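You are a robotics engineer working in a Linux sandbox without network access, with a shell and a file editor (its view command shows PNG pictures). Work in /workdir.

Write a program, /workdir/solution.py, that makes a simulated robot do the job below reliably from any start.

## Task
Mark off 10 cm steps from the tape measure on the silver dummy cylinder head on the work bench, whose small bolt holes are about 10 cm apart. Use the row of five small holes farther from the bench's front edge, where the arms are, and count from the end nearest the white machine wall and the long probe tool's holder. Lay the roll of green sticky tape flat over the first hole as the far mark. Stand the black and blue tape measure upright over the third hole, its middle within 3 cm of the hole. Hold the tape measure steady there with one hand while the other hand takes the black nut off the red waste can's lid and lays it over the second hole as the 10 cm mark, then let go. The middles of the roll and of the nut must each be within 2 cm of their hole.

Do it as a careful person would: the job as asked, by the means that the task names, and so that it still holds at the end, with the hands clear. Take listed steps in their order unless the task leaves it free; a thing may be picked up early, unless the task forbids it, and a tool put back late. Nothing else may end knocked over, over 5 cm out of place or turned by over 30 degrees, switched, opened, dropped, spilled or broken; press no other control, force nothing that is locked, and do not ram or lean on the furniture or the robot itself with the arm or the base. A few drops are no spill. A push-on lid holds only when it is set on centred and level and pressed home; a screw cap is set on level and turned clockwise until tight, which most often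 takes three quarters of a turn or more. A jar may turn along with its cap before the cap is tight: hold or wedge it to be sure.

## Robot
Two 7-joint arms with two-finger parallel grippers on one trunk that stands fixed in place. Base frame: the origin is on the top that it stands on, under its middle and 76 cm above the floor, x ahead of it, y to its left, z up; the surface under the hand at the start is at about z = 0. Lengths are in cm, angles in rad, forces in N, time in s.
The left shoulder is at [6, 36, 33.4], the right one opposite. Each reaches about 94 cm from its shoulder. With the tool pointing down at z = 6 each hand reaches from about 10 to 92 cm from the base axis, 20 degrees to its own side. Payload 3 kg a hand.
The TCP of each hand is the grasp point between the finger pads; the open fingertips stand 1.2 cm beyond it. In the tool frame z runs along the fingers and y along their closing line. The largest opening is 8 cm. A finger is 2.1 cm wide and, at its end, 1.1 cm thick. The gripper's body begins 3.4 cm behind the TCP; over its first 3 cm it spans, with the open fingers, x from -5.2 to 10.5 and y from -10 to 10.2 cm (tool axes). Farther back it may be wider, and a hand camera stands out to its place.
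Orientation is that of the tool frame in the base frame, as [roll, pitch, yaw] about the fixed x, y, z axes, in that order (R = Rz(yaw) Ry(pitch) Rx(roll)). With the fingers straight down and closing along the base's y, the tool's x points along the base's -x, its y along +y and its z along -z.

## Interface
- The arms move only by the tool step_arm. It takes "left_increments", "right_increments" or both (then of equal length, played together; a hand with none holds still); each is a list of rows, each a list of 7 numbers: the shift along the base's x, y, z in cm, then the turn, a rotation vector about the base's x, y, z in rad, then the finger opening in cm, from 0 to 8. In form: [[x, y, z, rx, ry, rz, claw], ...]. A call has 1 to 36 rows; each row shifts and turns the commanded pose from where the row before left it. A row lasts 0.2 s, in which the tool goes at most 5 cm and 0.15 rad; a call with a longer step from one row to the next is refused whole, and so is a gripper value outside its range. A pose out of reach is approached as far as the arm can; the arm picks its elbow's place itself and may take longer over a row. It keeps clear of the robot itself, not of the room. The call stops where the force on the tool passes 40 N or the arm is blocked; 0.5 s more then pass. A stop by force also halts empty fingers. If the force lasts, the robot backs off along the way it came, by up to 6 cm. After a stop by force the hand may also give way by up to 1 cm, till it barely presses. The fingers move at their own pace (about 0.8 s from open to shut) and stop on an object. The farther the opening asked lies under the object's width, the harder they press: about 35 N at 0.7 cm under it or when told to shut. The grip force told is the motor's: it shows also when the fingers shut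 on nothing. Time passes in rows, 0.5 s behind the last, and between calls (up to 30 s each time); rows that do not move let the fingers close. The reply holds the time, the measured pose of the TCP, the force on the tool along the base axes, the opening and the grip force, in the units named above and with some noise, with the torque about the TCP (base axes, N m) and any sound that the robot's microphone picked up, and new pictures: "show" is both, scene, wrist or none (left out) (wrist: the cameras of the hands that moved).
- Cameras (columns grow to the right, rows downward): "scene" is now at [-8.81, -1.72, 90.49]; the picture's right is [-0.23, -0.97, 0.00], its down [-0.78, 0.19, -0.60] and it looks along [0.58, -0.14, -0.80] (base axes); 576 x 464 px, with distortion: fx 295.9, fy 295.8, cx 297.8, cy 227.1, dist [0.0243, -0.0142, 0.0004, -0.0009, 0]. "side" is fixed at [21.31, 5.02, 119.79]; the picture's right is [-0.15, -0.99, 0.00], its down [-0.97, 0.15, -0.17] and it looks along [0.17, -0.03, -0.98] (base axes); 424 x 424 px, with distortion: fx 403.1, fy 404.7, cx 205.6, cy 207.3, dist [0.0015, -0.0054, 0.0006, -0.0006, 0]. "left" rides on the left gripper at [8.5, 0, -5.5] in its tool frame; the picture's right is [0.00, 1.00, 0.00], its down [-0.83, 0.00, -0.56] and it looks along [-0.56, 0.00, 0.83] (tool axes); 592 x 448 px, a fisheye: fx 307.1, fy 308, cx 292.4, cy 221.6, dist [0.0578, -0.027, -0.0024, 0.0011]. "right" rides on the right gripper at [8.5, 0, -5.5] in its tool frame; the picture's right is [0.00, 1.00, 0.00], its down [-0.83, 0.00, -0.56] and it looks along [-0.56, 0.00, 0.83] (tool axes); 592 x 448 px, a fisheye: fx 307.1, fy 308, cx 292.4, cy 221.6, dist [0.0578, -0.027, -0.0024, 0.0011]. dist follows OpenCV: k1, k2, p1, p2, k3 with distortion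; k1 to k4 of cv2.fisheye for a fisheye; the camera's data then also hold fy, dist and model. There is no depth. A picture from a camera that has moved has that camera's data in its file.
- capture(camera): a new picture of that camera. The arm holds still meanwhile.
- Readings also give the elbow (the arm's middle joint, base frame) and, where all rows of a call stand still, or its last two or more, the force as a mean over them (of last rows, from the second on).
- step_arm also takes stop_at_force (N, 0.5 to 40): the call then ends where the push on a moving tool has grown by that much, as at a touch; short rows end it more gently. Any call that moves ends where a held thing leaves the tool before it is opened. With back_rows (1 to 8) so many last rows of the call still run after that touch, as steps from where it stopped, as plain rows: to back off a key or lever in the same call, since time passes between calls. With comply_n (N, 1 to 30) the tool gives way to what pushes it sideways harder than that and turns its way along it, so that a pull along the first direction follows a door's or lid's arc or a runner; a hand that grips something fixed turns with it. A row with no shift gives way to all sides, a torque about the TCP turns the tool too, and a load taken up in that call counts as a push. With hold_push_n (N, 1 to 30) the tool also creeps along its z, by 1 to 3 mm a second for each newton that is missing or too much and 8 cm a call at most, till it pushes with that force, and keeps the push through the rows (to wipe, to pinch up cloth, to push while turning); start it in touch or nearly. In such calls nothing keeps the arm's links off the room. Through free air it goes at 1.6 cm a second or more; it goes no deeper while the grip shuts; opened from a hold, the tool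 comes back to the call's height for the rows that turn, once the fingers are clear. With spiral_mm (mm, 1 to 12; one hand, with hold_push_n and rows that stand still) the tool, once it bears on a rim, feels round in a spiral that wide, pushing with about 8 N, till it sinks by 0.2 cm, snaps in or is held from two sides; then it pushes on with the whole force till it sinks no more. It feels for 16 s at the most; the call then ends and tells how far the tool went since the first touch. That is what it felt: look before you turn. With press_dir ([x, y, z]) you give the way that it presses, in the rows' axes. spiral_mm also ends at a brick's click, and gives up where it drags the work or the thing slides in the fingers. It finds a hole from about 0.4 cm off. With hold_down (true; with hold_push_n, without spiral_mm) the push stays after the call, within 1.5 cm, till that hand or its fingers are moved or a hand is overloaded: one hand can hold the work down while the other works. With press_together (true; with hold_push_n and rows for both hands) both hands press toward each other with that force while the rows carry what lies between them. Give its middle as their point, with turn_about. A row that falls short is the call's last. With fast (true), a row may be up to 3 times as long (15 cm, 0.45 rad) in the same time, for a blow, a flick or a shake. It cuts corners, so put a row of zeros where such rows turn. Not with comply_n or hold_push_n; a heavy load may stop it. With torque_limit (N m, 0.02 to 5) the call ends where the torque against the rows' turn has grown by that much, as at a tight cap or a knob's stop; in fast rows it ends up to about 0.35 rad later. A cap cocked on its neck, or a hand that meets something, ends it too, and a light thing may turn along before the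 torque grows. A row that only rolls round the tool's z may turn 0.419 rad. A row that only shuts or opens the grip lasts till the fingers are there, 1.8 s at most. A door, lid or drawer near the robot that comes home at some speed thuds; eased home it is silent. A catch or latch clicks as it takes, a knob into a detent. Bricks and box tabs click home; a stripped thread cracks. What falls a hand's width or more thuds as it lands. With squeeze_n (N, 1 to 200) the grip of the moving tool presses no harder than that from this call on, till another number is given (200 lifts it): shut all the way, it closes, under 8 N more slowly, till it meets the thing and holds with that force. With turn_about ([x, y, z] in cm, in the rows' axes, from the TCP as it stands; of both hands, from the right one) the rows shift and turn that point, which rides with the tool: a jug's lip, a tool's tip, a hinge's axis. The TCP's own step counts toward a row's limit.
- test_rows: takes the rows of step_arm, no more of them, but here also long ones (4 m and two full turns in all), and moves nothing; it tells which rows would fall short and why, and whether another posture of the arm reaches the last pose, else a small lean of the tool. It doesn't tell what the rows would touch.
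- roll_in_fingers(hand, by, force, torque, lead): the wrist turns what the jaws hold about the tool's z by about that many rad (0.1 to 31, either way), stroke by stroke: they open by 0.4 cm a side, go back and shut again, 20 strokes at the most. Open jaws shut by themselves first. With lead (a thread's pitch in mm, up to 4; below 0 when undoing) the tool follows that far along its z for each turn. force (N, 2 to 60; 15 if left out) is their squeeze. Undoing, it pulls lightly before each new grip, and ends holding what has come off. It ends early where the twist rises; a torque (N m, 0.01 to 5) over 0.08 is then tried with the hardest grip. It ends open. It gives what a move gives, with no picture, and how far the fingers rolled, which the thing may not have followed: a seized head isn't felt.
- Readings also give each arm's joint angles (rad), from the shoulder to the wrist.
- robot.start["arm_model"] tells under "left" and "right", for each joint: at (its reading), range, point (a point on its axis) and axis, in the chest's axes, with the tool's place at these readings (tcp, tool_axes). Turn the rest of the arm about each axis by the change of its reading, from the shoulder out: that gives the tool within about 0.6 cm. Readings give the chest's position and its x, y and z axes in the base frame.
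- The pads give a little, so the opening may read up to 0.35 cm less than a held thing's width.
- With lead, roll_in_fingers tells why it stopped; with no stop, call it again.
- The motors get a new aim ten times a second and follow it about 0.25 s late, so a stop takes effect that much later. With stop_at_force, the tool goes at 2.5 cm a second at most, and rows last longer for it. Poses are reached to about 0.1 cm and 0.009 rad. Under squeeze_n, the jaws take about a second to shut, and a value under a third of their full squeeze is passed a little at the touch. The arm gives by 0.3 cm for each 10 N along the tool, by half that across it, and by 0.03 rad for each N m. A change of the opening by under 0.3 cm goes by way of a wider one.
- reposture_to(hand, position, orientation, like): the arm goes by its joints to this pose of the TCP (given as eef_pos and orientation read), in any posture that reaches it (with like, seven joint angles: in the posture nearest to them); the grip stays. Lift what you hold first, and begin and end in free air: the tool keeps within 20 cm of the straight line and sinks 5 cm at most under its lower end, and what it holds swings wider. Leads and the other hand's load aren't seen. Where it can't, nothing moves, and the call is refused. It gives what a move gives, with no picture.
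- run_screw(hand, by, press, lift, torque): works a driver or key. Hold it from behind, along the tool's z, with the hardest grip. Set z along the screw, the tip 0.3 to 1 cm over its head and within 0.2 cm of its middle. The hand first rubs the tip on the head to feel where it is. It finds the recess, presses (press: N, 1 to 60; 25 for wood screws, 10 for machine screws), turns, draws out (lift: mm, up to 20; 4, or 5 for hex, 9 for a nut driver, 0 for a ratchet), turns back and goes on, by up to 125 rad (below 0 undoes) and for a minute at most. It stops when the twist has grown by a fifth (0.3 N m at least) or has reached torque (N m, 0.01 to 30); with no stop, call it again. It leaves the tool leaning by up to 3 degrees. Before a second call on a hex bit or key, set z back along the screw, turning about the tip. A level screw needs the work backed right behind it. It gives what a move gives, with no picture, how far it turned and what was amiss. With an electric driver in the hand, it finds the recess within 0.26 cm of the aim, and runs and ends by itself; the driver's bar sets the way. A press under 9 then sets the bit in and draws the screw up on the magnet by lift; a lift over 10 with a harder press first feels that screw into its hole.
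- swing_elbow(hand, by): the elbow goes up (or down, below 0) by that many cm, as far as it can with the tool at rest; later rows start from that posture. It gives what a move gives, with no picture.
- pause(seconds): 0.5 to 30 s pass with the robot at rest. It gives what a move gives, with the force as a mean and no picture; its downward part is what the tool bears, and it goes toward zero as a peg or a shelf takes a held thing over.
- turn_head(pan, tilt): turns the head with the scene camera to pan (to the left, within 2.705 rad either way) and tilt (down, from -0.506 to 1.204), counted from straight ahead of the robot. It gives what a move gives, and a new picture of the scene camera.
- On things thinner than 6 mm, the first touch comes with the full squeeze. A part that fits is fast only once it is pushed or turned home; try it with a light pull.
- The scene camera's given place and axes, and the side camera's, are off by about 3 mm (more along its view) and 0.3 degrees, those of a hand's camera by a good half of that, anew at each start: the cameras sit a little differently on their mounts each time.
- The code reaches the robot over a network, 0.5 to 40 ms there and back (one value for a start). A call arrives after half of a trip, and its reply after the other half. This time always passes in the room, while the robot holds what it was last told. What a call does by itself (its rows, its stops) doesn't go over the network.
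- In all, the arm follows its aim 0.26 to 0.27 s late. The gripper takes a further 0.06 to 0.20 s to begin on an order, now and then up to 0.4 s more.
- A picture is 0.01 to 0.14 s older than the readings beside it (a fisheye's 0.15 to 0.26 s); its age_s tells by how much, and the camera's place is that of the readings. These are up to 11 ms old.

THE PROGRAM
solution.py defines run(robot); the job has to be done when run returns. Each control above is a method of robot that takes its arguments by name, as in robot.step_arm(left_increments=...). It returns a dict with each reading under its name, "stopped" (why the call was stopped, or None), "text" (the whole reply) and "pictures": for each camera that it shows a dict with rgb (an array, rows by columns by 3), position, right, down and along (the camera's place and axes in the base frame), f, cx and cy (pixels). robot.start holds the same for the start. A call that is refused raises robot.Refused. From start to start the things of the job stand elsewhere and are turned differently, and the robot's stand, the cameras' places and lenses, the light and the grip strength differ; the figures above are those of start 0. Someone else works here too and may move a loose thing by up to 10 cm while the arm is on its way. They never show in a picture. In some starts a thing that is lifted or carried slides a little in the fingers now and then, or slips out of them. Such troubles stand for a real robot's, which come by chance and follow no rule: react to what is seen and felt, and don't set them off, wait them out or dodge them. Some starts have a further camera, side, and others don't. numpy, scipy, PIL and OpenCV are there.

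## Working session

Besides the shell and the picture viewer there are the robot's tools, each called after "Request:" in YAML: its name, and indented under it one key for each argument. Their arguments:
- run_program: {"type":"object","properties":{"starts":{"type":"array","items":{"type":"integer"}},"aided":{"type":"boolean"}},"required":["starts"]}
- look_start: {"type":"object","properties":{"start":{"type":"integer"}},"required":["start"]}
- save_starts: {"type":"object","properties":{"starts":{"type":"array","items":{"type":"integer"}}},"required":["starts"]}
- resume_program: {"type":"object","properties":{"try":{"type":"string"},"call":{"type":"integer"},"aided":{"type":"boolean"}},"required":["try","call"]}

Start 0 reads:
t: 0.0
left_eef_pos: [52.54, 16.4, 42.34]
left_orientation: [3.142, 0.0, 3.141]
left_ft_force: [-0.6, 0.4, 0.4]
left_torque: [0.0, 0.01, 0.0]
left_gripper_width: 7.98
left_grip_force: 0.1
left_joint angles: [0.293, -0.178, 0.098, 2.035, 0.017, 1.285, 0.384]
left_elbow: [8.07, 34.33, 66.22]
right_eef_pos: [47.14, -23.62, 48.7]
right_orientation: [3.141, 0.0, 3.141]
right_ft_force: [0.0, -0.1, 0.0]
right_torque: [-0.01, -0.02, -0.03]
right_gripper_width: 8.0
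right_grip_force: 0.1
right_joint angles: [0.096, -0.414, 0.157, 2.094, 0.063, 1.456, 0.234]
right_elbow: [0.75, -35.07, 65.59]
chest position: [-0.0, -0.01, 33.41]
chest axes: [[1.0, 0.0, 0.0], [0.0, 1.0, 0.0], [0.0, 0.0, 1.0]]
head pan, tilt: [-0.236, 0.929]
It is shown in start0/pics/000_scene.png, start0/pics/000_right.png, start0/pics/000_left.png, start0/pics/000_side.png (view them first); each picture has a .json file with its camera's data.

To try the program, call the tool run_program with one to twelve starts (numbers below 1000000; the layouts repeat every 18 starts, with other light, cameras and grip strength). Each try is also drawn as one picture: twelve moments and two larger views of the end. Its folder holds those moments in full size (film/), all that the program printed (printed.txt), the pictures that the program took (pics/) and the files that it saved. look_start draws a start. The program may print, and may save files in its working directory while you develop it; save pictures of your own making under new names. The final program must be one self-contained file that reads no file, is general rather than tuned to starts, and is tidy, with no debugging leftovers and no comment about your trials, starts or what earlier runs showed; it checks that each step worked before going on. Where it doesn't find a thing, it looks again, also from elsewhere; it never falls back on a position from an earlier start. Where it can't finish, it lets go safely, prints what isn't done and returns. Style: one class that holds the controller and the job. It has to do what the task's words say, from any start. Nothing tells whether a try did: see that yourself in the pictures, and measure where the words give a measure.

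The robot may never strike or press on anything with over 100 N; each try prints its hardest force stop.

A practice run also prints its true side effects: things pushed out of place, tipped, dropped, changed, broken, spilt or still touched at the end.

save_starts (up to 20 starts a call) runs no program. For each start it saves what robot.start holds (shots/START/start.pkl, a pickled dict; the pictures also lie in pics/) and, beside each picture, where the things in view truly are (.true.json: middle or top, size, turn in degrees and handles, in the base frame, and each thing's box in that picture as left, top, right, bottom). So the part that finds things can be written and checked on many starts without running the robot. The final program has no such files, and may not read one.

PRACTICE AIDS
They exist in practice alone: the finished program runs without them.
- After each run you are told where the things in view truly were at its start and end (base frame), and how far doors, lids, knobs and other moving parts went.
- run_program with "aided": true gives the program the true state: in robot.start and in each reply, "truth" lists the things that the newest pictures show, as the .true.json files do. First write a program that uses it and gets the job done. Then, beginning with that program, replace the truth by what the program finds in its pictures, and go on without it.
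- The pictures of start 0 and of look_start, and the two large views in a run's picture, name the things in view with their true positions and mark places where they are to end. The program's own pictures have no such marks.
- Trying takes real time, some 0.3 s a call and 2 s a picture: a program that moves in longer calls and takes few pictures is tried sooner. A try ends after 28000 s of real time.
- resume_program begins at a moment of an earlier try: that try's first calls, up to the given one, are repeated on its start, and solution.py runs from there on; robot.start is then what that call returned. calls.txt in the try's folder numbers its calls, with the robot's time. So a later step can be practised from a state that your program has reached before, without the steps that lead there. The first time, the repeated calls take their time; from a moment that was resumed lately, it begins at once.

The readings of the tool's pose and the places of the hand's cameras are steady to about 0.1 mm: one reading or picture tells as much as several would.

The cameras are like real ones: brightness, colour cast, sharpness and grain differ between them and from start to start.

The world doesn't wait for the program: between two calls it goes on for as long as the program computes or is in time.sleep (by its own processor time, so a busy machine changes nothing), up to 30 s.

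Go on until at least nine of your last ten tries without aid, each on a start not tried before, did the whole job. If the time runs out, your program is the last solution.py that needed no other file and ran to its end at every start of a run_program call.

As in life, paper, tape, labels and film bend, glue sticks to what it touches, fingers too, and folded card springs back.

```bash
cd /workdir; ls -laR . | head -50; cat start0/pics/*.json; nproc; free -g; python3 -V; python3 -c "import cv2, numpy, scipy; print(cv2.__version__, numpy.__version__, scipy.__version__)"; pip list 2>/dev/null
```

```text
.:
total 16
drwxr-xr-x  4 agent agent 4096 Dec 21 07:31 .
drwxr-xr-x 22 root  root  4096 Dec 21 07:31 ..
drwxr-xr-x  2 agent agent 4096 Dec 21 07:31 pics
drwxr-xr-x  3 agent agent 4096 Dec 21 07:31 start0

./pics:
total 8
drwxr-xr-x 2 agent agent 4096 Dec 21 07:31 .
drwxr-xr-x 4 agent agent 4096 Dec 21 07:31 ..

./start0:
total 12
drwxr-xr-x 3 agent agent 4096 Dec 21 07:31 .
drwxr-xr-x 4 agent agent 4096 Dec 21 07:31 ..
drwxr-xr-x 2 agent agent 4096 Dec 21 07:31 pics

./start0/pics:
total 1288
drwxr-xr-x 2 agent agent   4096 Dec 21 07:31 .
drwxr-xr-x 3 agent agent   4096 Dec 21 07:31 ..
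-rw-r--r-- 1 agent agent    267 Jan  1  1970 000_left.json
-rw-r--r-- 1 agent agent 334706 Jan  1  1970 000_left.png
-rw-r--r-- 1 agent agent    270 Jan  1  1970 000_right.json
-rw-r--r-- 1 agent agent 338030 Jan  1  1970 000_right.png
-rw-r--r-- 1 agent agent    274 Jan  1  1970 000_scene.json
-rw-r--r-- 1 agent agent 367156 Jan  1  1970 000_scene.png
-rw-r--r-- 1 agent agent    274 Jan  1  1970 000_side.json
-rw-r--r-- 1 agent agent 248526 Jan  1  1970 000_side.png
{"position": [44.06, 16.43, 47.77], "right": [0.0003, 1.0, -0.0], "down": [0.8262, -0.0003, 0.5633], "along": [0.5633, -0.0002, -0.8262], "f": 307.1, "cx": 292.4, "cy": 221.6, "fy": 308.0, "dist": [0.0578, -0.027, -0.0024, 0.0011], "model": "fisheye", "age_s": 0.226}{"position": [38.6, -23.59, 54.23], "right": [0.0007, 1.0, -0.0001], "down": [0.8265, -0.0006, 0.5629], "along": [0.5629, -0.0004, -0.8265], "f": 307.1, "cx": 292.4, "cy": 221.6, "fy": 308.0, "dist": [0.0578, -0.027, -0.0024, 0.0011], "model": "fisheye", "age_s": 0.204}{"position": [-8.81, -1.72, 90.49], "right": [-0.2332, -0.9724, 0.0], "down": [-0.7789, 0.1868, -0.5986], "along": [0.5821, -0.1396, -0.801], "f": 295.9, "cx": 297.8, "cy": 227.1, "fy": 295.8, "dist": [0.0243, -0.0142, 0.0004, -0.0009, 0], "model": "radial", "age_s": 0.043}{"position": [21.31, 5.02, 119.79], "right": [-0.1527, -0.9883, 0.0], "down": [-0.9734, 0.1504, -0.1728], "along": [0.1707, -0.0264, -0.985], "f": 403.1, "cx": 205.6, "cy": 207.3, "fy": 404.7, "dist": [0.0015, -0.0054, 0.0006, -0.0006, 0], "model": "radial", "age_s": 0.049}2
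               total        used        free      shared  buff/cache   available
Mem:               3           0           3           0           0           3
Swap:              0           0           0
Python 3.13.15
4.12.0 2.3.5 1.16.1
```

View /workdir/start0/pics/000_scene.png

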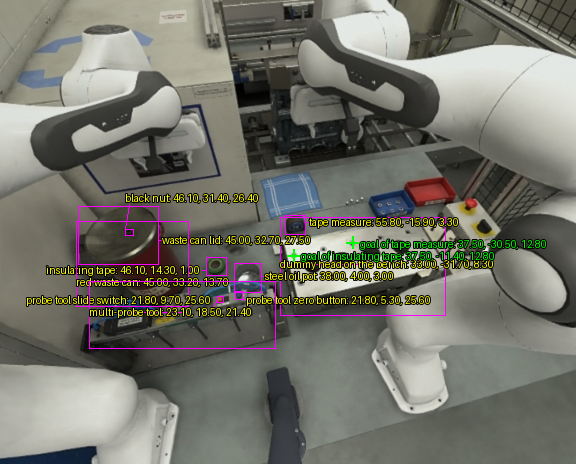

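View /workdir/start0/pics/000_side.png

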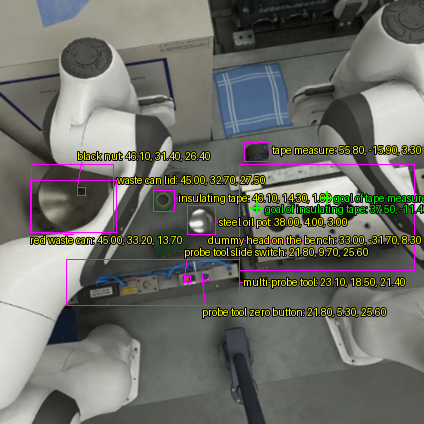

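View /workdir/start0/pics/000_left.png

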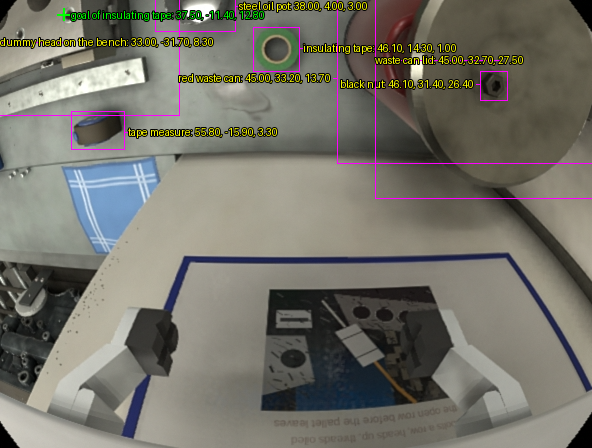

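View /workdir/start0/pics/000_right.png

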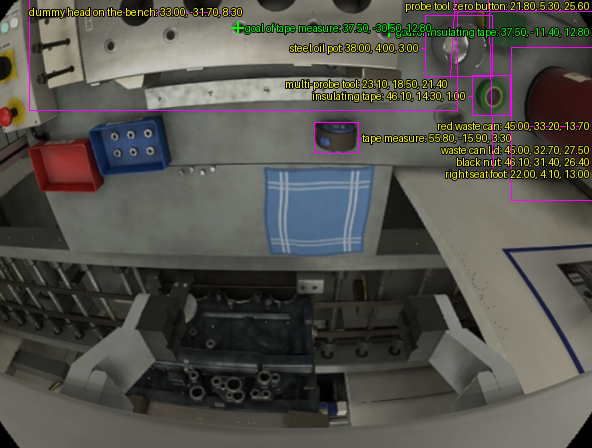

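Request:
save_starts:
  starts: [0,1,2,3,4,5,6,7,8,9,10,11,12,13,14,15,16,17]

```text
shots/0: start.pkl, pics/000_scene.true.json, pics/000_right.true.json, pics/000_left.true.json, pics/000_side.true.json
shots/1: start.pkl, pics/000_scene.true.json, pics/000_right.true.json, pics/000_left.true.json, pics/000_side.true.json
shots/2: start.pkl, pics/000_scene.true.json, pics/000_right.true.json, pics/000_left.true.json, pics/000_side.true.json
shots/3: start.pkl, pics/000_scene.true.json, pics/000_right.true.json, pics/000_left.true.json, pics/000_side.true.json
shots/4: start.pkl, pics/000_scene.true.json, pics/000_right.true.json, pics/000_left.true.json, pics/000_side.true.json
shots/5: start.pkl, pics/000_scene.true.json, pics/000_right.true.json, pics/000_left.true.json, pics/000_side.true.json
shots/6: start.pkl, pics/000_scene.true.json, pics/000_right.true.json, pics/000_left.true.json, pics/000_side.true.json
shots/7: start.pkl, pics/000_scene.true.json, pics/000_right.true.json, pics/000_left.true.json, pics/000_side.true.json
shots/8: start.pkl, pics/000_scene.true.json, pics/000_right.true.json, pics/000_left.true.json, pics/000_side.true.json
shots/9: start.pkl, pics/000_scene.true.json, pics/000_right.true.json, pics/000_left.true.json, pics/000_side.true.json
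shots/10: start.pkl, pics/000_scene.true.json, pics/000_right.true.json, pics/000_left.true.json, pics/000_side.true.json
shots/11: start.pkl, pics/000_scene.true.json, pics/000_right.true.json, pics/000_left.true.json, pics/000_side.true.json
shots/12: start.pkl, pics/000_scene.true.json, pics/000_right.true.json, pics/000_left.true.json, pics/000_side.true.json
shots/13: start.pkl, pics/000_scene.true.json, pics/000_right.true.json, pics/000_left.true.json, pics/000_side.true.json
shots/14: start.pkl, pics/000_scene.true.json, pics/000_right.true.json, pics/000_left.true.json, pics/000_side.true.json
shots/15: start.pkl, pics/000_scene.true.json, pics/000_right.true.json, pics/000_left.true.json, pics/000_side.true.json
shots/16: start.pkl, pics/000_scene.true.json, pics/000_right.true.json, pics/000_left.true.json, pics/000_side.true.json
shots/17: start.pkl, pics/000_scene.true.json, pics/000_right.true.json, pics/000_left.true.json, pics/000_side.true.json
```

```bash
cd /workdir; ls -R shots/0 shots/1; cat shots/0/pics/000_scene.true.json; echo; cat shots/0/pics/000_right.true.json; python3 -c "
import pickle
s=pickle.load(open('shots/0/start.pkl','rb'))
for k,v in s.items():
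    if k=='pictures':
        for c,p in v.items(): print(c,{a:(b if a!='rgb' else b.shape) for a,b in p.items()})
    else: print(k,repr(v))
"
```

```text
shots/0:
pics
start.pkl

shots/0/pics:
000_left.json
000_left.png
000_left.true.json
000_right.json
000_right.png
000_right.true.json
000_scene.json
000_scene.png
000_scene.true.json
000_side.json
000_side.png
000_side.true.json

shots/1:
pics
start.pkl

shots/1/pics:
000_left.json
000_left.png
000_left.true.json
000_right.json
000_right.png
000_right.true.json
000_scene.json
000_scene.png
000_scene.true.json
000_side.json
000_side.png
000_side.true.json
{"time_s": 0.0, "things": [{"name": "insulating tape", "centre": [46.1, 14.3, 1.0], "size": [6.2, 6.2, 1.9], "yaw": -45.0, "tilt": 0, "foot_top_z": [0.0, 1.9], "box": [206, 257, 226, 275]}, {"name": "dummy head on the bench", "centre": [33.0, -31.7, 8.3], "size": [46.8, 23.6, 8.8], "yaw": -90.0, "tilt": 0, "foot_top_z": [3.9, 12.7], "box": [280, 217, 445, 315]}, {"name": "tape measure", "centre": [55.8, -15.9, 3.3], "size": [7.2, 3.2, 6.7], "yaw": -90.0, "tilt": 1, "foot_top_z": [0.0, 6.7], "box": [285, 215, 305, 234]}, {"name": "black nut", "centre": [46.1, 31.4, 26.4], "size": [1.9, 1.6, 0.8], "yaw": -65.0, "tilt": 0, "foot_top_z": [26.0, 26.8], "box": [125, 229, 133, 235]}, {"name": "waste can lid", "centre": [45.0, 32.7, 27.5], "handles": [[45.0, 24.1, 28.1]], "moves": "turns", "axis": [-1.0, 0.0, 0.0], "pivot": [45.0, 41.9, 27.8], "now": -0.0, "shut_open": [0.0, 98.0], "box": [78, 206, 158, 264]}, {"name": "red waste can", "centre": [45.0, 33.2, 13.7], "size": [21.6, 16.6, 27.4], "yaw": -90.0, "tilt": 0, "foot_top_z": [0.0, 27.4], "box": [76, 221, 188, 306]}, {"name": "probe tool slide switch", "centre": [21.8, 9.7, 25.6], "handles": [[21.8, 9.7, 25.7]], "moves":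 "slides", "axis": [0.0, -1.0, 0.0], "now": 0.0, "shut_open": [0.0, 1.2], "box": [217, 296, 223, 302]}, {"name": "probe tool zero button", "centre": [21.8, 5.3, 25.6], "handles": [[21.8, 5.3, 26.1]], "moves": "slides", "axis": [0.0, 0.0, -1.0], "now": -0.0, "shut_open": [0.0, 0.4], "box": [235, 291, 242, 299]}, {"name": "multi-probe tool", "centre": [23.1, 18.5, 21.4], "size": [42.4, 5.7, 15.5], "yaw": -90.0, "tilt": 0, "foot_top_z": [13.6, 29.1], "handles": [[22.0, 18.5, 25.2]], "box": [89, 281, 275, 348]}, {"name": "right seat foot", "centre": [22.0, 4.1, 13.0], "moves": "slides", "axis": [0.0, 0.0, 1.0], "now": -0.0, "shut_open": [0.0, 0.3]}, {"name": "steel oil pot", "centre": [38.0, 4.0, 3.0], "size": [8.0, 7.8, 6.0], "yaw": -90.0, "tilt": 0, "foot_top_z": [0.0, 6.0], "box": [234, 263, 261, 292]}]}
{"time_s": 0.0, "things": [{"name": "insulating tape", "centre": [46.1, 14.3, 1.0], "size": [6.2, 6.2, 1.9], "yaw": -45.0, "tilt": 0, "foot_top_z": [0.0, 1.9], "box": [472, 75, 510, 115]}, {"name": "dummy head on the bench", "centre": [33.0, -31.7, 8.3], "size": [46.8, 23.6, 8.8], "yaw": -90.0, "tilt": 0, "foot_top_z": [3.9, 12.7], "box": [29, -82, 457, 110]}, {"name": "tape measure", "centre": [55.8, -15.9, 3.3], "size": [7.2, 3.2, 6.7], "yaw": -90.0, "tilt": 1, "foot_top_z": [0.0, 6.7], "box": [314, 122, 358, 153]}, {"name": "black nut", "centre": [46.1, 31.4, 26.4], "size": [1.9, 1.6, 0.8], "yaw": -65.0, "tilt": 0, "foot_top_z": [26.0, 26.8], "box": [634, 154, 644, 169]}, {"name": "waste can lid", "centre": [45.0, 32.7, 27.5], "handles": [[45.0, 24.1, 28.1]], "moves": "turns", "axis": [-1.0, 0.0, 0.0], "pivot": [45.0, 41.9, 27.8], "now": -0.0, "shut_open": [0.0, 98.0], "box": [607, 103, 650, 210]}, {"name": "red waste can", "centre": [45.0, 33.2, 13.7], "size": [21.6,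 16.6, 27.4], "yaw": -90.0, "tilt": 0, "foot_top_z": [0.0, 27.4], "box": [511, 47, 650, 200]}, {"name": "probe tool slide switch", "centre": [21.8, 9.7, 25.6], "handles": [[21.8, 9.7, 25.7]], "moves": "slides", "axis": [0.0, -1.0, 0.0], "now": 0.0, "shut_open": [0.0, 1.2]}, {"name": "probe tool zero button", "centre": [21.8, 5.3, 25.6], "handles": [[21.8, 5.3, 26.1]], "moves": "slides", "axis": [0.0, 0.0, -1.0], "now": -0.0, "shut_open": [0.0, 0.4], "box": [550, -69, 579, -43]}, {"name": "multi-probe tool", "centre": [23.1, 18.5, 21.4], "size": [42.4, 5.7, 15.5], "yaw": -90.0, "tilt": 0, "foot_top_z": [13.6, 29.1], "handles": [[22.0, 18.5, 25.2]], "box": [454, -112, 607, 11]}, {"name": "right seat foot", "centre": [22.0, 4.1, 13.0], "moves": "slides", "axis": [0.0, 0.0, 1.0], "now": -0.0, "shut_open": [0.0, 0.3], "box": [487, -58, 500, -45]}, {"name": "steel oil pot", "centre": [38.0, 4.0, 3.0], "size": [8.0, 7.8, 6.0], "yaw": -90.0, "tilt": 0, "foot_top_z": [0.0, 6.0], "box": [425, 15, 492, 76]}]}stopped None
text 't: 0.0\nleft_eef_pos: [52.54, 16.4, 42.34]\nleft_orientation: [3.142, 0.0, 3.141]\nleft_ft_force: [-0.6, 0.4, 0.4]\nleft_torque: [0.0, 0.01, 0.0]\nleft_gripper_width: 7.98\nleft_grip_force: 0.1\nleft_joint angles: [0.293, -0.178, 0.098, 2.035, 0.017, 1.285, 0.384]\nleft_elbow: [8.07, 34.33, 66.22]\nright_eef_pos: [47.14, -23.62, 48.7]\nright_orientation: [3.141, 0.0, 3.141]\nright_ft_force: [0.0, -0.1, 0.0]\nright_torque: [-0.01, -0.02, -0.03]\nright_gripper_width: 8.0\nright_grip_force: 0.1\nright_joint angles: [0.096, -0.414, 0.157, 2.094, 0.063, 1.456, 0.234]\nright_elbow: [0.75, -35.07, 65.59]\nchest position: [-0.0, -0.01, 33.41]\nchest axes: [[1.0, 0.0, 0.0], [0.0, 1.0, 0.0], [0.0, 0.0, 1.0]]\nhead pan, tilt: [-0.236, 0.929]'
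t 0.0
left_eef_pos [52.54, 16.4, 42.34]
left_orientation [3.142, 0.0, 3.141]
left_ft_force [-0.6, 0.4, 0.4]
left_torque [0.0, 0.01, 0.0]
left_gripper_width 7.98
left_grip_force 0.1
left_joint angles [0.293, -0.178, 0.098, 2.035, 0.017, 1.285, 0.384]
left_elbow [8.07, 34.33, 66.22]
right_eef_pos [47.14, -23.62, 48.7]
right_orientation [3.141, 0.0, 3.141]
right_ft_force [0.0, -0.1, 0.0]
right_torque [-0.01, -0.02, -0.03]
right_gripper_width 8.0
right_grip_force 0.1
right_joint angles [0.096, -0.414, 0.157, 2.094, 0.063, 1.456, 0.234]
right_elbow [0.75, -35.07, 65.59]
chest position [-0.0, -0.01, 33.41]
chest axes [[1.0, 0.0, 0.0], [0.0, 1.0, 0.0], [0.0, 0.0, 1.0]]
head pan, tilt [-0.236, 0.929]
scene {'position': array([-8.81, -1.72, 90.49]), 'right': array([-0.2332, -0.9724,  0.    ]), 'down': array([-0.7789,  0.1868, -0.5986]), 'along': array([ 0.5821, -0.1396, -0.801 ]), 'f': 295.9, 'cx': 297.8, 'cy': 227.1, 'fy': 295.8, 'dist': array([ 0.0243, -0.0142,  0.0004, -0.0009,  0.    ]), 'model': 'radial', 'age_s': 0.043, 'rgb': (464, 576, 3)}
right {'position': array([ 38.6 , -23.59,  54.23]), 'right': array([ 7.e-04,  1.e+00, -1.e-04]), 'down': array([ 8.265e-01, -6.000e-04,  5.629e-01]), 'along': array([ 5.629e-01, -4.000e-04, -8.265e-01]), 'f': 307.1, 'cx': 292.4, 'cy': 221.6, 'fy': 308.0, 'dist': array([ 0.0578, -0.027 , -0.0024,  0.0011]), 'model': 'fisheye', 'age_s': 0.204, 'rgb': (448, 592, 3)}
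left {'position': array([44.06, 16.43, 47.77]), 'right': array([ 3.e-04,  1.e+00, -0.e+00]), 'down': array([ 8.262e-01, -3.000e-04,  5.633e-01]), 'along': array([ 5.633e-01, -2.000e-04, -8.262e-01]), 'f': 307.1, 'cx': 292.4, 'cy': 221.6, 'fy': 308.0, 'dist': array([ 0.0578, -0.027 , -0.0024,  0.0011]), 'model': 'fisheye', 'age_s': 0.226, 'rgb': (448, 592, 3)}
side {'position': array([ 21.31,   5.02, 119.79]), 'right': array([-0.1527, -0.9883,  0.    ]), 'down': array([-0.9734,  0.1504, -0.1728]), 'along': array([ 0.1707, -0.0264, -0.985 ]), 'f': 403.1, 'cx': 205.6, 'cy': 207.3, 'fy': 404.7, 'dist': array([ 0.0015, -0.0054,  0.0006, -0.0006,  0.    ]), 'model': 'radial', 'age_s': 0.049, 'rgb': (424, 424, 3)}
arm_model {'left': {'at': [0.29252, -0.17872, 0.09826, 2.03505, 0.01833, 1.28456, 0.38415], 'range': [[-2.86234, 2.86234], [-1.72788, 1.72788], [-2.86234, 2.86234], [0.10472, 3.03687], [-2.86234, 2.86234], [-0.57596, 3.12414], [-3.64774, 2.07694]], 'point': [[6.0, 36.0, 0.0], [6.0, 36.0, 0.0], [0.62, 37.62, 31.1], [8.12, 34.52, 32.56], [44.38, 19.7, 29.63], [44.38, 19.7, 29.63], [52.54, 16.4, 18.93]], 'axis': [[0.0, 0.0, -1.0], [0.2884, 0.9575, 0.0], [0.1702, -0.0513, -0.9841], [0.3794, 0.9251, 0.0174], [-0.8894, 0.3595, 0.2824], [0.3747, 0.9271, -0.0001], [0.0, 0.0001, 1.0]], 'slides': [False, False, False, False, False, False, False], 'tcp': [52.54, 16.4, 8.93], 'tool_axes': [[-1.0, 0.0, 0.0], [0.0, 1.0, -0.0001], [0.0, -0.0001, -1.0]]}, 'right': {'at': [0.09599, -0.41329, 0.1576, 2.09457, 0.06353, 1.45595, 0.23318], 'range': [[-2.86234, 2.86234], [-1.72788, 1.72788], [-2.86234, 2.86234], [0.10472, 3.03687], [-2.86234, 2.86234], [-0.57596, 3.12414], [-3.64774, 2.07694]], 'point': [[6.0, -36.0, 0.0], [6.0, -36.0, 0.0], [-6.63, -37.22, 28.94], [0.67, -35.21, 32.22], [38.58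, -25.67, 35.99], [38.58, -25.67, 35.99], [47.14, -23.63, 25.29]], 'axis': [[0.0, 0.0, 1.0], [-0.0959, 0.9954, 0.0], [-0.3997, -0.0385, 0.9158], [-0.2378, 0.9693, -0.063], [0.9665, 0.2297, -0.1146], [-0.2312, 0.9729, 0.0], [-0.0001, -0.0001, -1.0]], 'slides': [False, False, False, False, False, False, False], 'tcp': [47.14, -23.63, 15.29], 'tool_axes': [[-1.0, -0.0001, 0.0001], [-0.0001, 1.0, -0.0001], [-0.0001, -0.0001, -1.0]]}}
```

```bash
cd /workdir; cat > tab.py <<'E'
import pickle, json, glob, numpy as np,sys
for i in map(int,sys.argv[1:]):
    s=pickle.load(open(f'shots/{i}/start.pkl','rb'))
    T={}
    for f in glob.glob(f'shots/{i}/pics/*.true.json'):
        for t in json.load(open(f))['things']: T[t['name']]=t
    print('==',i,list(s['pictures']),s['left_eef_pos'],s['left_orientation'],s['right_eef_pos'],s['right_orientation'],s['head pan, tilt'],s['chest position'],s['chest axes'][0])
    for n,t in T.items():
        if 'probe tool' in n and 'multi' not in n or 'seat' in n: continue
        print('    ',n,t['centre'],t.get('size'),t.get('yaw'),t.get('tilt'),t.get('foot_top_z'))
E
python3 tab.py $(seq 0 17)
```

```text
== 0 ['scene', 'right', 'left', 'side'] [52.54, 16.4, 42.34] [3.142, 0.0, 3.141] [47.14, -23.62, 48.7] [3.141, 0.0, 3.141] [-0.236, 0.929] [-0.0, -0.01, 33.41] [1.0, 0.0, 0.0]
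     insulating tape [46.1, 14.3, 1.0] [6.2, 6.2, 1.9] -45.0 0 [0.0, 1.9]
     dummy head on the bench [33.0, -31.7, 8.3] [46.8, 23.6, 8.8] -90.0 0 [3.9, 12.7]
     tape measure [55.8, -15.9, 3.3] [7.2, 3.2, 6.7] -90.0 1 [0.0, 6.7]
     black nut [46.1, 31.4, 26.4] [1.9, 1.6, 0.8] -65.0 0 [26.0, 26.8]
     waste can lid [45.0, 32.7, 27.5] None None None None
     red waste can [45.0, 33.2, 13.7] [21.6, 16.6, 27.4] -90.0 0 [0.0, 27.4]
     multi-probe tool [23.1, 18.5, 21.4] [42.4, 5.7, 15.5] -90.0 0 [13.6, 29.1]
     steel oil pot [38.0, 4.0, 3.0] [8.0, 7.8, 6.0] -90.0 0 [0.0, 6.0]
== 1 ['scene', 'right', 'left', 'side'] [40.92, 3.5, 50.48] [3.142, 0.0, -3.141] [54.58, -34.05, 40.77] [-3.14, 0.0, 3.142] [-0.237, 1.122] [-0.0, -0.01, 33.4] [1.0, 0.0, 0.0]
     insulating tape [59.4, -1.2, 1.0] [6.2, 6.2, 1.9] 159.0 0 [0.0, 1.9]
     dummy head on the bench [33.0, -31.7, 8.3] [46.8, 23.6, 8.8] -90.0 0 [3.9, 12.7]
     tape measure [58.9, -19.3, 3.3] [7.2, 3.2, 6.7] -90.0 1 [0.0, 6.7]
     black nut [48.1, 28.5, 26.4] [1.9, 1.6, 0.8] -65.0 0 [26.0, 26.8]
     waste can lid [47.0, 29.8, 27.5] None None None None
     multi-probe tool [23.1, 18.5, 21.4] [42.4, 5.7, 15.5] -90.0 0 [13.6, 29.1]
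     setting bar [50.0, -30.9, 0.8] [44.0, 4.0, 1.6] -89.0 0 [0.0, 1.6]
     silver nut [57.0, -53.9, 0.8] [1.9, 1.6, 0.8] -90.0 0 [0.4, 1.2]
     head bolt [40.0, -61.8, 7.7] [1.9, 1.9, 14.2] 2.0 0 [0.6, 14.8]
== 2 ['scene', 'right', 'left', 'side'] [52.23, 18.19, 47.51] [-3.142, 0.0, 3.141] [52.71, -30.28, 50.2] [-3.141, 0.0, 3.141] [-0.059, 1.122] [0.01, -0.0, 33.41] [1.0, 0.0, 0.0]
     insulating tape [58.5, 20.6, 1.0] [6.2, 6.2, 1.9] -125.0 0 [0.0, 1.9]
     dummy head on the bench [33.0, -21.7, 8.3] [46.8, 23.6, 8.8] -90.0 0 [3.9, 12.7]
     tape measure [59.7, -29.4, 3.3] [7.2, 3.2, 6.7] -90.0 1 [0.0, 6.7]
     black nut [46.2, 41.4, 26.4] [1.9, 1.6, 0.8] -65.0 0 [26.0, 26.8]
     waste can lid [45.1, 42.7, 27.5] None None None None
     multi-probe tool [23.1, 28.5, 21.4] [42.4, 5.7, 15.5] -90.0 0 [13.6, 29.1]
     red waste can [45.1, 43.2, 13.7] [21.6, 16.6, 27.4] -90.0 0 [0.0, 27.4]
== 3 ['scene', 'right', 'left', 'side'] [53.29, 16.22, 43.35] [3.141, 0.0, -3.141] [55.96, -37.65, 49.26] [-3.141, 0.0, 3.141] [-0.119, 1.018] [0.0, 0.01, 33.4] [1.0, 0.0, 0.0]
     insulating tape [55.2, 19.6, 1.0] [6.2, 6.2, 1.9] 176.0 0 [0.0, 1.9]
     dummy head on the bench [33.0, -26.7, 8.3] [46.8, 23.6, 8.8] -90.0 0 [3.9, 12.7]
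     tape measure [55.2, -19.2, 3.3] [7.2, 3.2, 6.7] -90.0 1 [0.0, 6.7]
     black nut [48.1, 35.0, 26.4] [1.9, 1.6, 0.8] -65.0 0 [26.0, 26.8]
     waste can lid [47.0, 36.3, 27.5] None None None None
     red waste can [47.0, 36.8, 13.7] [21.6, 16.6, 27.4] -90.0 0 [0.0, 27.4]
     multi-probe tool [23.1, 23.5, 21.4] [42.4, 5.7, 15.5] -90.0 0 [13.6, 29.1]
     steel oil pot [40.0, 7.6, 3.0] [8.0, 7.8, 6.0] -90.0 0 [0.0, 6.0]
== 4 ['scene', 'right', 'left', 'side'] [46.17, 14.86, 45.52] [3.141, 0.0, 3.141] [48.5, -27.59, 46.22] [3.142, 0.0, 3.141] [0.075, 1.08] [0.0, 0.03, 33.4] [1.0, 0.0, 0.0]
     insulating tape [58.9, 10.0, 1.0] [6.2, 6.2, 1.9] 79.0 0 [0.0, 1.9]
     dummy head on the bench [33.0, -21.7, 8.3] [46.8, 23.6, 8.8] -90.0 0 [3.9, 12.7]
     tape measure [59.4, -12.9, 3.3] [7.2, 3.2, 6.7] -90.0 1 [0.0, 6.7]
     black nut [48.1, 39.6, 26.4] [1.9, 1.6, 0.8] -65.0 0 [26.0, 26.8]
     waste can lid [47.0, 40.9, 27.5] None None None None
     multi-probe tool [23.1, 28.5, 21.4] [42.4, 5.7, 15.5] -90.0 0 [13.6, 29.1]
     red waste can [47.0, 41.4, 13.7] [21.6, 16.6, 27.4] -90.0 0 [0.0, 27.4]
     steel oil pot [40.0, 12.2, 3.0] [8.0, 7.8, 6.0] -90.0 0 [0.0, 6.0]
     fourth probe [22.0, 18.9, 8.5] None None None None
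     fifth probe [22.0, 9.3, 8.5] None None None None
== 5 ['scene', 'right', 'left', 'side'] [45.7, 16.34, 50.33] [3.141, 0.0, -3.141] [56.79, -29.04, 47.58] [-3.141, 0.0, 3.142] [-0.237, 1.136] [-0.01, -0.0, 33.4] [1.0, -0.0002, 0.0]
     insulating tape [49.9, 15.2, 1.0] [6.2, 6.2, 1.9] 120.0 0 [0.0, 1.9]
     dummy head on the bench [33.0, -26.7, 8.3] [46.8, 23.6, 8.8] -90.0 0 [3.9, 12.7]
     tape measure [60.5, -13.4, 3.3] [7.2, 3.2, 6.7] -90.0 1 [0.0, 6.7]
     black nut [48.1, 33.0, 26.4] [1.9, 1.6, 0.8] -65.0 0 [26.0, 26.8]
     waste can lid [47.0, 34.3, 27.5] None None None None
     multi-probe tool [23.1, 23.5, 21.4] [42.4, 5.7, 15.5] -90.0 0 [13.6, 29.1]
     red waste can [47.0, 34.8, 13.7] [21.6, 16.6, 27.4] -90.0 0 [0.0, 27.4]
== 6 ['scene', 'right', 'left', 'side'] [45.23, 17.55, 39.8] [3.141, 0.0, 3.141] [47.65, -22.78, 41.28] [-3.142, 0.0, 3.142] [-0.239, 1.045] [0.0, 0.02, 33.4] [1.0, 0.0, 0.0]
     insulating tape [54.0, 7.7, 1.0] [6.2, 6.2, 1.9] 48.0 0 [0.0, 1.9]
     dummy head on the bench [33.0, -26.7, 8.3] [46.8, 23.6, 8.8] -90.0 0 [3.9, 12.7]
     tape measure [59.8, -11.1, 3.3] [7.2, 3.2, 6.7] -90.0 1 [0.0, 6.7]
     black nut [48.1, 32.0, 26.4] [1.9, 1.6, 0.8] -65.0 0 [26.0, 26.8]
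     waste can lid [47.0, 33.3, 27.5] None None None None
     multi-probe tool [23.1, 23.5, 21.4] [42.4, 5.7, 15.5] -90.0 0 [13.6, 29.1]
     red waste can [47.0, 33.8, 13.7] [21.6, 16.6, 27.4] -90.0 0 [0.0, 27.4]
     fourth probe [22.0, 13.9, 8.5] None None None None
     third probe [22.0, 23.5, 8.5] None None None None
     sponge [35.0, 14.6, 1.6] None None None None
     steel oil pot [40.0, 4.6, 3.0] [8.0, 7.8, 6.0] -90.0 0 [0.0, 6.0]
     setting bar [50.0, -27.4, 0.8] [44.0, 4.0, 1.6] -89.0 0 [0.0, 1.6]
== 7 ['scene', 'right', 'left', 'side'] [46.12, 15.06, 43.27] [-3.141, 0.0, 3.142] [52.89, -33.91, 49.5] [-3.142, 0.0, -3.142] [-0.188, 1.155] [0.01, 0.02, 33.42] [1.0, -0.0002, 0.0]
     insulating tape [47.8, 16.3, 1.0] [6.2, 6.2, 1.9] -79.0 0 [0.0, 1.9]
     dummy head on the bench [33.0, -26.7, 8.3] [46.8, 23.6, 8.8] -90.0 0 [3.9, 12.7]
     tape measure [58.9, -31.1, 3.3] [7.2, 3.2, 6.7] -90.0 1 [0.0, 6.7]
     black nut [48.1, 34.3, 26.4] [1.9, 1.6, 0.8] -65.0 0 [26.0, 26.8]
     waste can lid [47.0, 35.6, 27.5] None None None None
     multi-probe tool [23.1, 23.5, 21.4] [42.4, 5.7, 15.5] -90.0 0 [13.6, 29.1]
     red waste can [47.0, 36.1, 13.7] [21.6, 16.6, 27.4] -90.0 0 [0.0, 27.4]
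     steel oil pot [40.0, 7.0, 3.0] [8.0, 7.8, 6.0] -90.0 0 [0.0, 6.0]
     fourth probe [22.0, 13.9, 8.5] None None None None
     third probe [22.0, 23.5, 8.5] None None None None
     sponge [35.0, 17.0, 1.6] None None None None
     fifth probe [22.0, 4.3, 8.5] None None None None
== 8 ['scene', 'right', 'left', 'side'] [47.2, 11.18, 43.64] [-3.142, 0.0, -3.141] [48.97, -43.79, 46.26] [3.142, 0.0, 3.142] [-0.161, 1.075] [-0.0, 0.01, 33.39] [1.0, 0.0, 0.0]
     insulating tape [59.8, 5.1, 1.0] [6.2, 6.2, 1.9] -94.0 0 [0.0, 1.9]
     dummy head on the bench [33.0, -26.7, 8.3] [46.8, 23.6, 8.8] -90.0 0 [3.9, 12.7]
     tape measure [58.4, -37.2, 3.3] [7.2, 3.2, 6.7] -90.0 1 [0.0, 6.7]
     black nut [48.1, 34.8, 26.4] [1.9, 1.6, 0.8] -65.0 0 [26.0, 26.8]
     waste can lid [47.0, 36.1, 27.5] None None None None
     multi-probe tool [23.1, 23.5, 21.4] [42.4, 5.7, 15.5] -90.0 0 [13.6, 29.1]
     head bolt [30.0, -56.8, 7.7] [1.9, 1.9, 14.2] -44.0 0 [0.6, 14.8]
     red waste can [47.0, 36.6, 13.7] [21.6, 16.6, 27.4] -90.0 0 [0.0, 27.4]
     steel oil pot [40.0, 7.4, 3.0] [8.0, 7.8, 6.0] -90.0 0 [0.0, 6.0]
     fourth probe [22.0, 13.9, 8.5] None None None None
     fifth probe [22.0, 4.3, 8.5] None None None None
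== 9 ['scene', 'right', 'left', 'side'] [47.4, 10.39, 41.05] [-3.141, 0.0, 3.142] [50.69, -33.31, 48.91] [-3.142, 0.0, 3.142] [-0.101, 0.913] [0.01, -0.01, 33.4] [1.0, 0.0, 0.0]
     insulating tape [52.6, 10.0, 1.0] [6.2, 6.2, 1.9] 68.0 0 [0.0, 1.9]
     dummy head on the bench [33.0, -26.7, 8.3] [46.8, 23.6, 8.8] -90.0 0 [3.9, 12.7]
     tape measure [60.1, -38.0, 3.3] [7.2, 3.2, 6.7] -90.0 1 [0.0, 6.7]
     black nut [48.1, 33.5, 26.4] [1.9, 1.6, 0.8] -65.0 0 [26.0, 26.8]
     waste can lid [47.0, 34.8, 27.5] None None None None
     multi-probe tool [23.1, 23.5, 21.4] [42.4, 5.7, 15.5] -90.0 0 [13.6, 29.1]
     red waste can [47.0, 35.3, 13.7] [21.6, 16.6, 27.4] -90.0 0 [0.0, 27.4]
     steel oil pot [40.0, 6.1, 3.0] [8.0, 7.8, 6.0] -90.0 0 [0.0, 6.0]
     fourth probe [22.0, 13.9, 8.5] None None None None
     sponge [35.0, 16.1, 1.6] None None None None
     fifth probe [22.0, 4.3, 8.5] None None None None
     third probe [22.0, 23.5, 8.5] None None None None
== 10 ['scene', 'right', 'left', 'side'] [45.26, 17.44, 49.83] [3.141, 0.0, -3.142] [59.73, -26.46, 42.9] [3.141, 0.0, -3.142] [0.063, 1.108] [0.0, -0.01, 33.39] [1.0, 0.0, 0.0]
     insulating tape [52.8, 23.8, 1.0] [6.2, 6.2, 1.9] -16.0 0 [0.0, 1.9]
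     dummy head on the bench [33.0, -21.7, 8.3] [46.8, 23.6, 8.8] -90.0 0 [3.9, 12.7]
     tape measure [58.8, -12.5, 3.3] [7.2, 3.2, 6.7] -90.0 1 [0.0, 6.7]
     black nut [48.1, 38.7, 26.4] [1.9, 1.6, 0.8] -65.0 0 [26.0, 26.8]
     waste can lid [47.0, 40.0, 27.5] None None None None
     multi-probe tool [23.1, 28.5, 21.4] [42.4, 5.7, 15.5] -90.0 0 [13.6, 29.1]
     setting bar [50.0, -20.7, 0.8] [44.0, 4.0, 1.6] -89.0 0 [0.0, 1.6]
     red waste can [47.0, 40.5, 13.7] [21.6, 16.6, 27.4] -90.0 0 [0.0, 27.4]
== 11 ['scene', 'right', 'left', 'side'] [40.45, 7.13, 50.28] [-3.142, 0.0, 3.141] [42.34, -32.49, 41.59] [3.141, 0.0, -3.141] [-0.236, 0.913] [-0.0, 0.01, 33.4] [1.0, 0.0, 0.0]
     insulating tape [52.9, 6.1, 1.0] [6.2, 6.2, 1.9] 102.0 0 [0.0, 1.9]
     dummy head on the bench [33.0, -26.7, 8.3] [46.8, 23.6, 8.8] -90.0 0 [3.9, 12.7]
     tape measure [56.5, -37.6, 3.3] [7.2, 3.2, 6.7] -90.0 1 [0.0, 6.7]
     black nut [48.1, 32.8, 26.4] [1.9, 1.6, 0.8] -65.0 0 [26.0, 26.8]
     waste can lid [47.0, 34.1, 27.5] None None None None
     multi-probe tool [23.1, 23.5, 21.4] [42.4, 5.7, 15.5] -90.0 0 [13.6, 29.1]
     head bolt [25.0, -56.8, 7.7] [1.9, 1.9, 14.2] -67.0 0 [0.6, 14.8]
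     setting bar [50.0, -26.6, 0.8] [44.0, 4.0, 1.6] -89.0 0 [0.0, 1.6]
== 12 ['scene', 'right', 'left', 'side'] [45.74, 16.21, 40.31] [3.141, 0.0, -3.141] [49.67, -22.91, 48.7] [3.141, 0.0, 3.141] [0.012, 1.15] [0.01, -0.02, 33.39] [1.0, 0.0, 0.0]
     insulating tape [54.6, 20.5, 1.0] [6.2, 6.2, 1.9] 163.0 0 [0.0, 1.9]
     dummy head on the bench [33.0, -21.7, 8.3] [46.8, 23.6, 8.8] -90.0 0 [3.9, 12.7]
     tape measure [59.6, -26.4, 3.3] [7.2, 3.2, 6.7] -90.0 1 [0.0, 6.7]
     black nut [48.1, 39.3, 26.4] [1.9, 1.6, 0.8] -65.0 0 [26.0, 26.8]
     waste can lid [47.0, 40.6, 27.5] None None None None
     multi-probe tool [23.1, 28.5, 21.4] [42.4, 5.7, 15.5] -90.0 0 [13.6, 29.1]
     red waste can [47.0, 41.1, 13.7] [21.6, 16.6, 27.4] -90.0 0 [0.0, 27.4]
     steel oil pot [40.0, 12.0, 3.0] [8.0, 7.8, 6.0] -90.0 0 [0.0, 6.0]
     fourth probe [22.0, 18.9, 8.5] None None None None
     fifth probe [22.0, 9.3, 8.5] None None None None
     sponge [35.0, 22.0, 1.6] None None None None
     third probe [22.0, 28.5, 8.5] None None None None
== 13 ['scene', 'right', 'left', 'side'] [47.08, 11.69, 46.62] [-3.142, 0.0, 3.141] [54.41, -25.56, 40.73] [-3.141, 0.0, -3.141] [-0.058, 0.899] [-0.01, -0.01, 33.39] [1.0, -0.0002, 0.0]
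     insulating tape [47.1, 20.3, 1.0] [6.2, 6.2, 1.9] -5.0 0 [0.0, 1.9]
     dummy head on the bench [33.0, -26.7, 8.3] [46.8, 23.6, 8.8] -90.0 0 [3.9, 12.7]
     tape measure [58.0, -14.1, 3.3] [7.2, 3.2, 6.7] -90.0 1 [0.0, 6.7]
     black nut [48.1, 36.4, 26.4] [1.9, 1.6, 0.8] -65.0 0 [26.0, 26.8]
     waste can lid [47.0, 37.7, 27.5] None None None None
     multi-probe tool [23.1, 23.5, 21.4] [42.4, 5.7, 15.5] -90.0 0 [13.6, 29.1]
     setting bar [50.0, -23.0, 0.8] [44.0, 4.0, 1.6] -89.0 0 [0.0, 1.6]
     red waste can [47.0, 38.2, 13.7] [21.6, 16.6, 27.4] -90.0 0 [0.0, 27.4]
     silver nut [57.0, -46.0, 0.8] [1.9, 1.6, 0.8] -90.0 0 [0.4, 1.2]
     steel oil pot [40.0, 9.0, 3.0] [8.0, 7.8, 6.0] -90.0 0 [0.0, 6.0]
== 14 ['scene', 'right', 'left', 'side'] [55.29, 8.73, 46.81] [-3.141, 0.0, 3.141] [44.66, -35.52, 39.92] [-3.138, -0.002, -3.141] [-0.234, 0.89] [0.01, -0.01, 33.39] [1.0, 0.0, 0.0]
     insulating tape [53.4, 16.5, 1.0] [6.2, 6.2, 1.9] -48.0 0 [0.0, 1.9]
     dummy head on the bench [33.0, -26.7, 8.3] [46.8, 23.6, 8.8] -90.0 0 [3.9, 12.7]
     tape measure [55.2, -32.8, 3.3] [7.2, 3.2, 6.7] -90.0 1 [0.0, 6.7]
     black nut [48.1, 32.1, 26.4] [1.9, 1.6, 0.8] -65.0 0 [26.0, 26.8]
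     waste can lid [47.0, 33.4, 27.5] None None None None
     head bolt [25.0, -56.8, 7.7] [1.9, 1.9, 14.2] -67.0 0 [0.6, 14.8]
     setting bar [50.0, -27.3, 0.8] [44.0, 4.0, 1.6] -89.0 0 [0.0, 1.6]
     silver nut [57.0, -50.3, 0.8] [1.9, 1.6, 0.8] -90.0 0 [0.4, 1.2]
     red waste can [47.0, 33.9, 13.7] [21.6, 16.6, 27.4] -90.0 0 [0.0, 27.4]
     steel dowel [65.0, -38.3, 0.6] [1.0, 1.0, 1.2] -90.0 0 [0.0, 1.2]
     multi-probe tool [23.1, 23.5, 21.4] [42.4, 5.7, 15.5] -90.0 0 [13.6, 29.1]
== 15 ['scene', 'right', 'left', 'side'] [48.41, 3.26, 41.11] [3.141, 0.0, 3.142] [42.5, -30.65, 39.51] [3.141, 0.0, 3.142] [-0.347, 1.131] [0.01, -0.01, 33.41] [1.0, -0.0002, 0.0]
     insulating tape [49.2, 1.3, 1.0] [6.2, 6.2, 1.9] 75.0 0 [0.0, 1.9]
     dummy head on the bench [33.0, -31.7, 8.3] [46.8, 23.6, 8.8] -90.0 0 [3.9, 12.7]
     tape measure [60.8, -29.9, 3.3] [7.2, 3.2, 6.7] -90.0 1 [0.0, 6.7]
     black nut [48.1, 27.5, 26.4] [1.9, 1.6, 0.8] -65.0 0 [26.0, 26.8]
     waste can lid [47.0, 28.8, 27.5] None None None None
     multi-probe tool [23.1, 18.5, 21.4] [42.4, 5.7, 15.5] -90.0 0 [13.6, 29.1]
     red waste can [47.0, 29.3, 13.7] [21.6, 16.6, 27.4] -90.0 0 [0.0, 27.4]
     setting bar [50.0, -31.9, 0.8] [44.0, 4.0, 1.6] -89.0 0 [0.0, 1.6]
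     steel oil pot [40.0, 0.1, 3.0] [8.0, 7.8, 6.0] -90.0 0 [0.0, 6.0]
     fifth probe [22.0, -0.7, 8.5] None None None None
     sponge [35.0, 10.1, 1.6] None None None None
     fourth probe [22.0, 8.9, 8.5] None None None None
     head bolt [40.0, -61.8, 7.7] [1.9, 1.9, 14.2] 2.0 0 [0.6, 14.8]
== 16 ['scene', 'right', 'left', 'side'] [47.5, 9.91, 46.64] [-3.141, 0.0, -3.142] [46.05, -32.48, 40.69] [-3.141, 0.0, -3.141] [-0.222, 0.885] [0.0, 0.0, 33.4] [1.0, 0.0, 0.0]
     insulating tape [58.6, 12.2, 1.0] [6.2, 6.2, 1.9] 118.0 0 [0.0, 1.9]
     dummy head on the bench [33.0, -26.7, 8.3] [46.8, 23.6, 8.8] -90.0 0 [3.9, 12.7]
     tape measure [58.1, -22.6, 3.3] [7.2, 3.2, 6.7] -90.0 1 [0.0, 6.7]
     black nut [48.1, 33.7, 26.4] [1.9, 1.6, 0.8] -65.0 0 [26.0, 26.8]
     waste can lid [47.0, 35.0, 27.5] None None None None
     multi-probe tool [23.1, 23.5, 21.4] [42.4, 5.7, 15.5] -90.0 0 [13.6, 29.1]
     head bolt [30.0, -56.8, 7.7] [1.9, 1.9, 14.2] -44.0 0 [0.6, 14.8]
     setting bar [50.0, -25.7, 0.8] [44.0, 4.0, 1.6] -89.0 0 [0.0, 1.6]
     red waste can [47.0, 35.5, 13.7] [21.6, 16.6, 27.4] -90.0 0 [0.0, 27.4]
     silver nut [57.0, -48.7, 0.8] [1.9, 1.6, 0.8] -90.0 0 [0.4, 1.2]
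== 17 ['scene', 'right', 'left', 'side'] [40.61, 6.06, 48.14] [-3.141, 0.0, 3.142] [49.53, -39.09, 44.8] [3.142, 0.0, -3.141] [-0.239, 1.107] [0.0, 0.01, 33.39] [1.0, 0.0, 0.0]
     insulating tape [45.6, 11.2, 1.0] [6.2, 6.2, 1.9] 170.0 0 [0.0, 1.9]
     dummy head on the bench [33.0, -31.7, 8.3] [46.8, 23.6, 8.8] -90.0 0 [3.9, 12.7]
     tape measure [60.8, -44.4, 3.3] [7.2, 3.2, 6.7] -90.0 1 [0.0, 6.7]
     black nut [48.1, 28.4, 26.4] [1.9, 1.6, 0.8] -65.0 0 [26.0, 26.8]
     waste can lid [47.0, 29.7, 27.5] None None None None
     multi-probe tool [23.1, 18.5, 21.4] [42.4, 5.7, 15.5] -90.0 0 [13.6, 29.1]
     head bolt [40.0, -61.8, 7.7] [1.9, 1.9, 14.2] 2.0 0 [0.6, 14.8]
     fourth probe [22.0, 8.9, 8.5] None None None None
     red waste can [47.0, 30.2, 13.7] [21.6, 16.6, 27.4] -90.0 0 [0.0, 27.4]
     fifth probe [22.0, -0.7, 8.5] None None None None
     setting bar [50.0, -31.0, 0.8] [44.0, 4.0, 1.6] -89.0 0 [0.0, 1.6]
```

```bash
cd /workdir; mkdir -p v; cat > mont.py <<'E'
import sys, cv2, numpy as np
def mont(files,out,cols=3,scale=1.0,crop=None,labels=None):
    ims=[]
    for i,f in enumerate(files):
        im=cv2.imread(f) if isinstance(f,str) else f
        if crop: im=im[crop[1]:crop[3],crop[0]:crop[2]]
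        im=cv2.resize(im,None,fx=scale,fy=scale,interpolation=cv2.INTER_CUBIC if scale>1 else cv2.INTER_AREA).copy()
        if labels: cv2.putText(im,str(labels[i]),(4,16),0,0.55,(0,255,255),2)
        ims.append(im)
    h=max(i.shape[0] for i in ims); w=max(i.shape[1] for i in ims)
    rows=(len(ims)+cols-1)//cols
    M=np.zeros((rows*h,cols*w,3),np.uint8)
    for k,i in enumerate(ims): M[k//cols*h:k//cols*h+i.shape[0],k%cols*w:k%cols*w+i.shape[1]]=i
    cv2.imwrite(out,M)
E
python3 -c "
from mont import *
mont([f'shots/{i}/pics/000_scene.png' for i in range(6)],'v/a.png',3,1,labels=range(6))
mont([f'shots/0/pics/000_scene.png'],'v/b.png',1,2.5)
"
```

```text
(no output)
```

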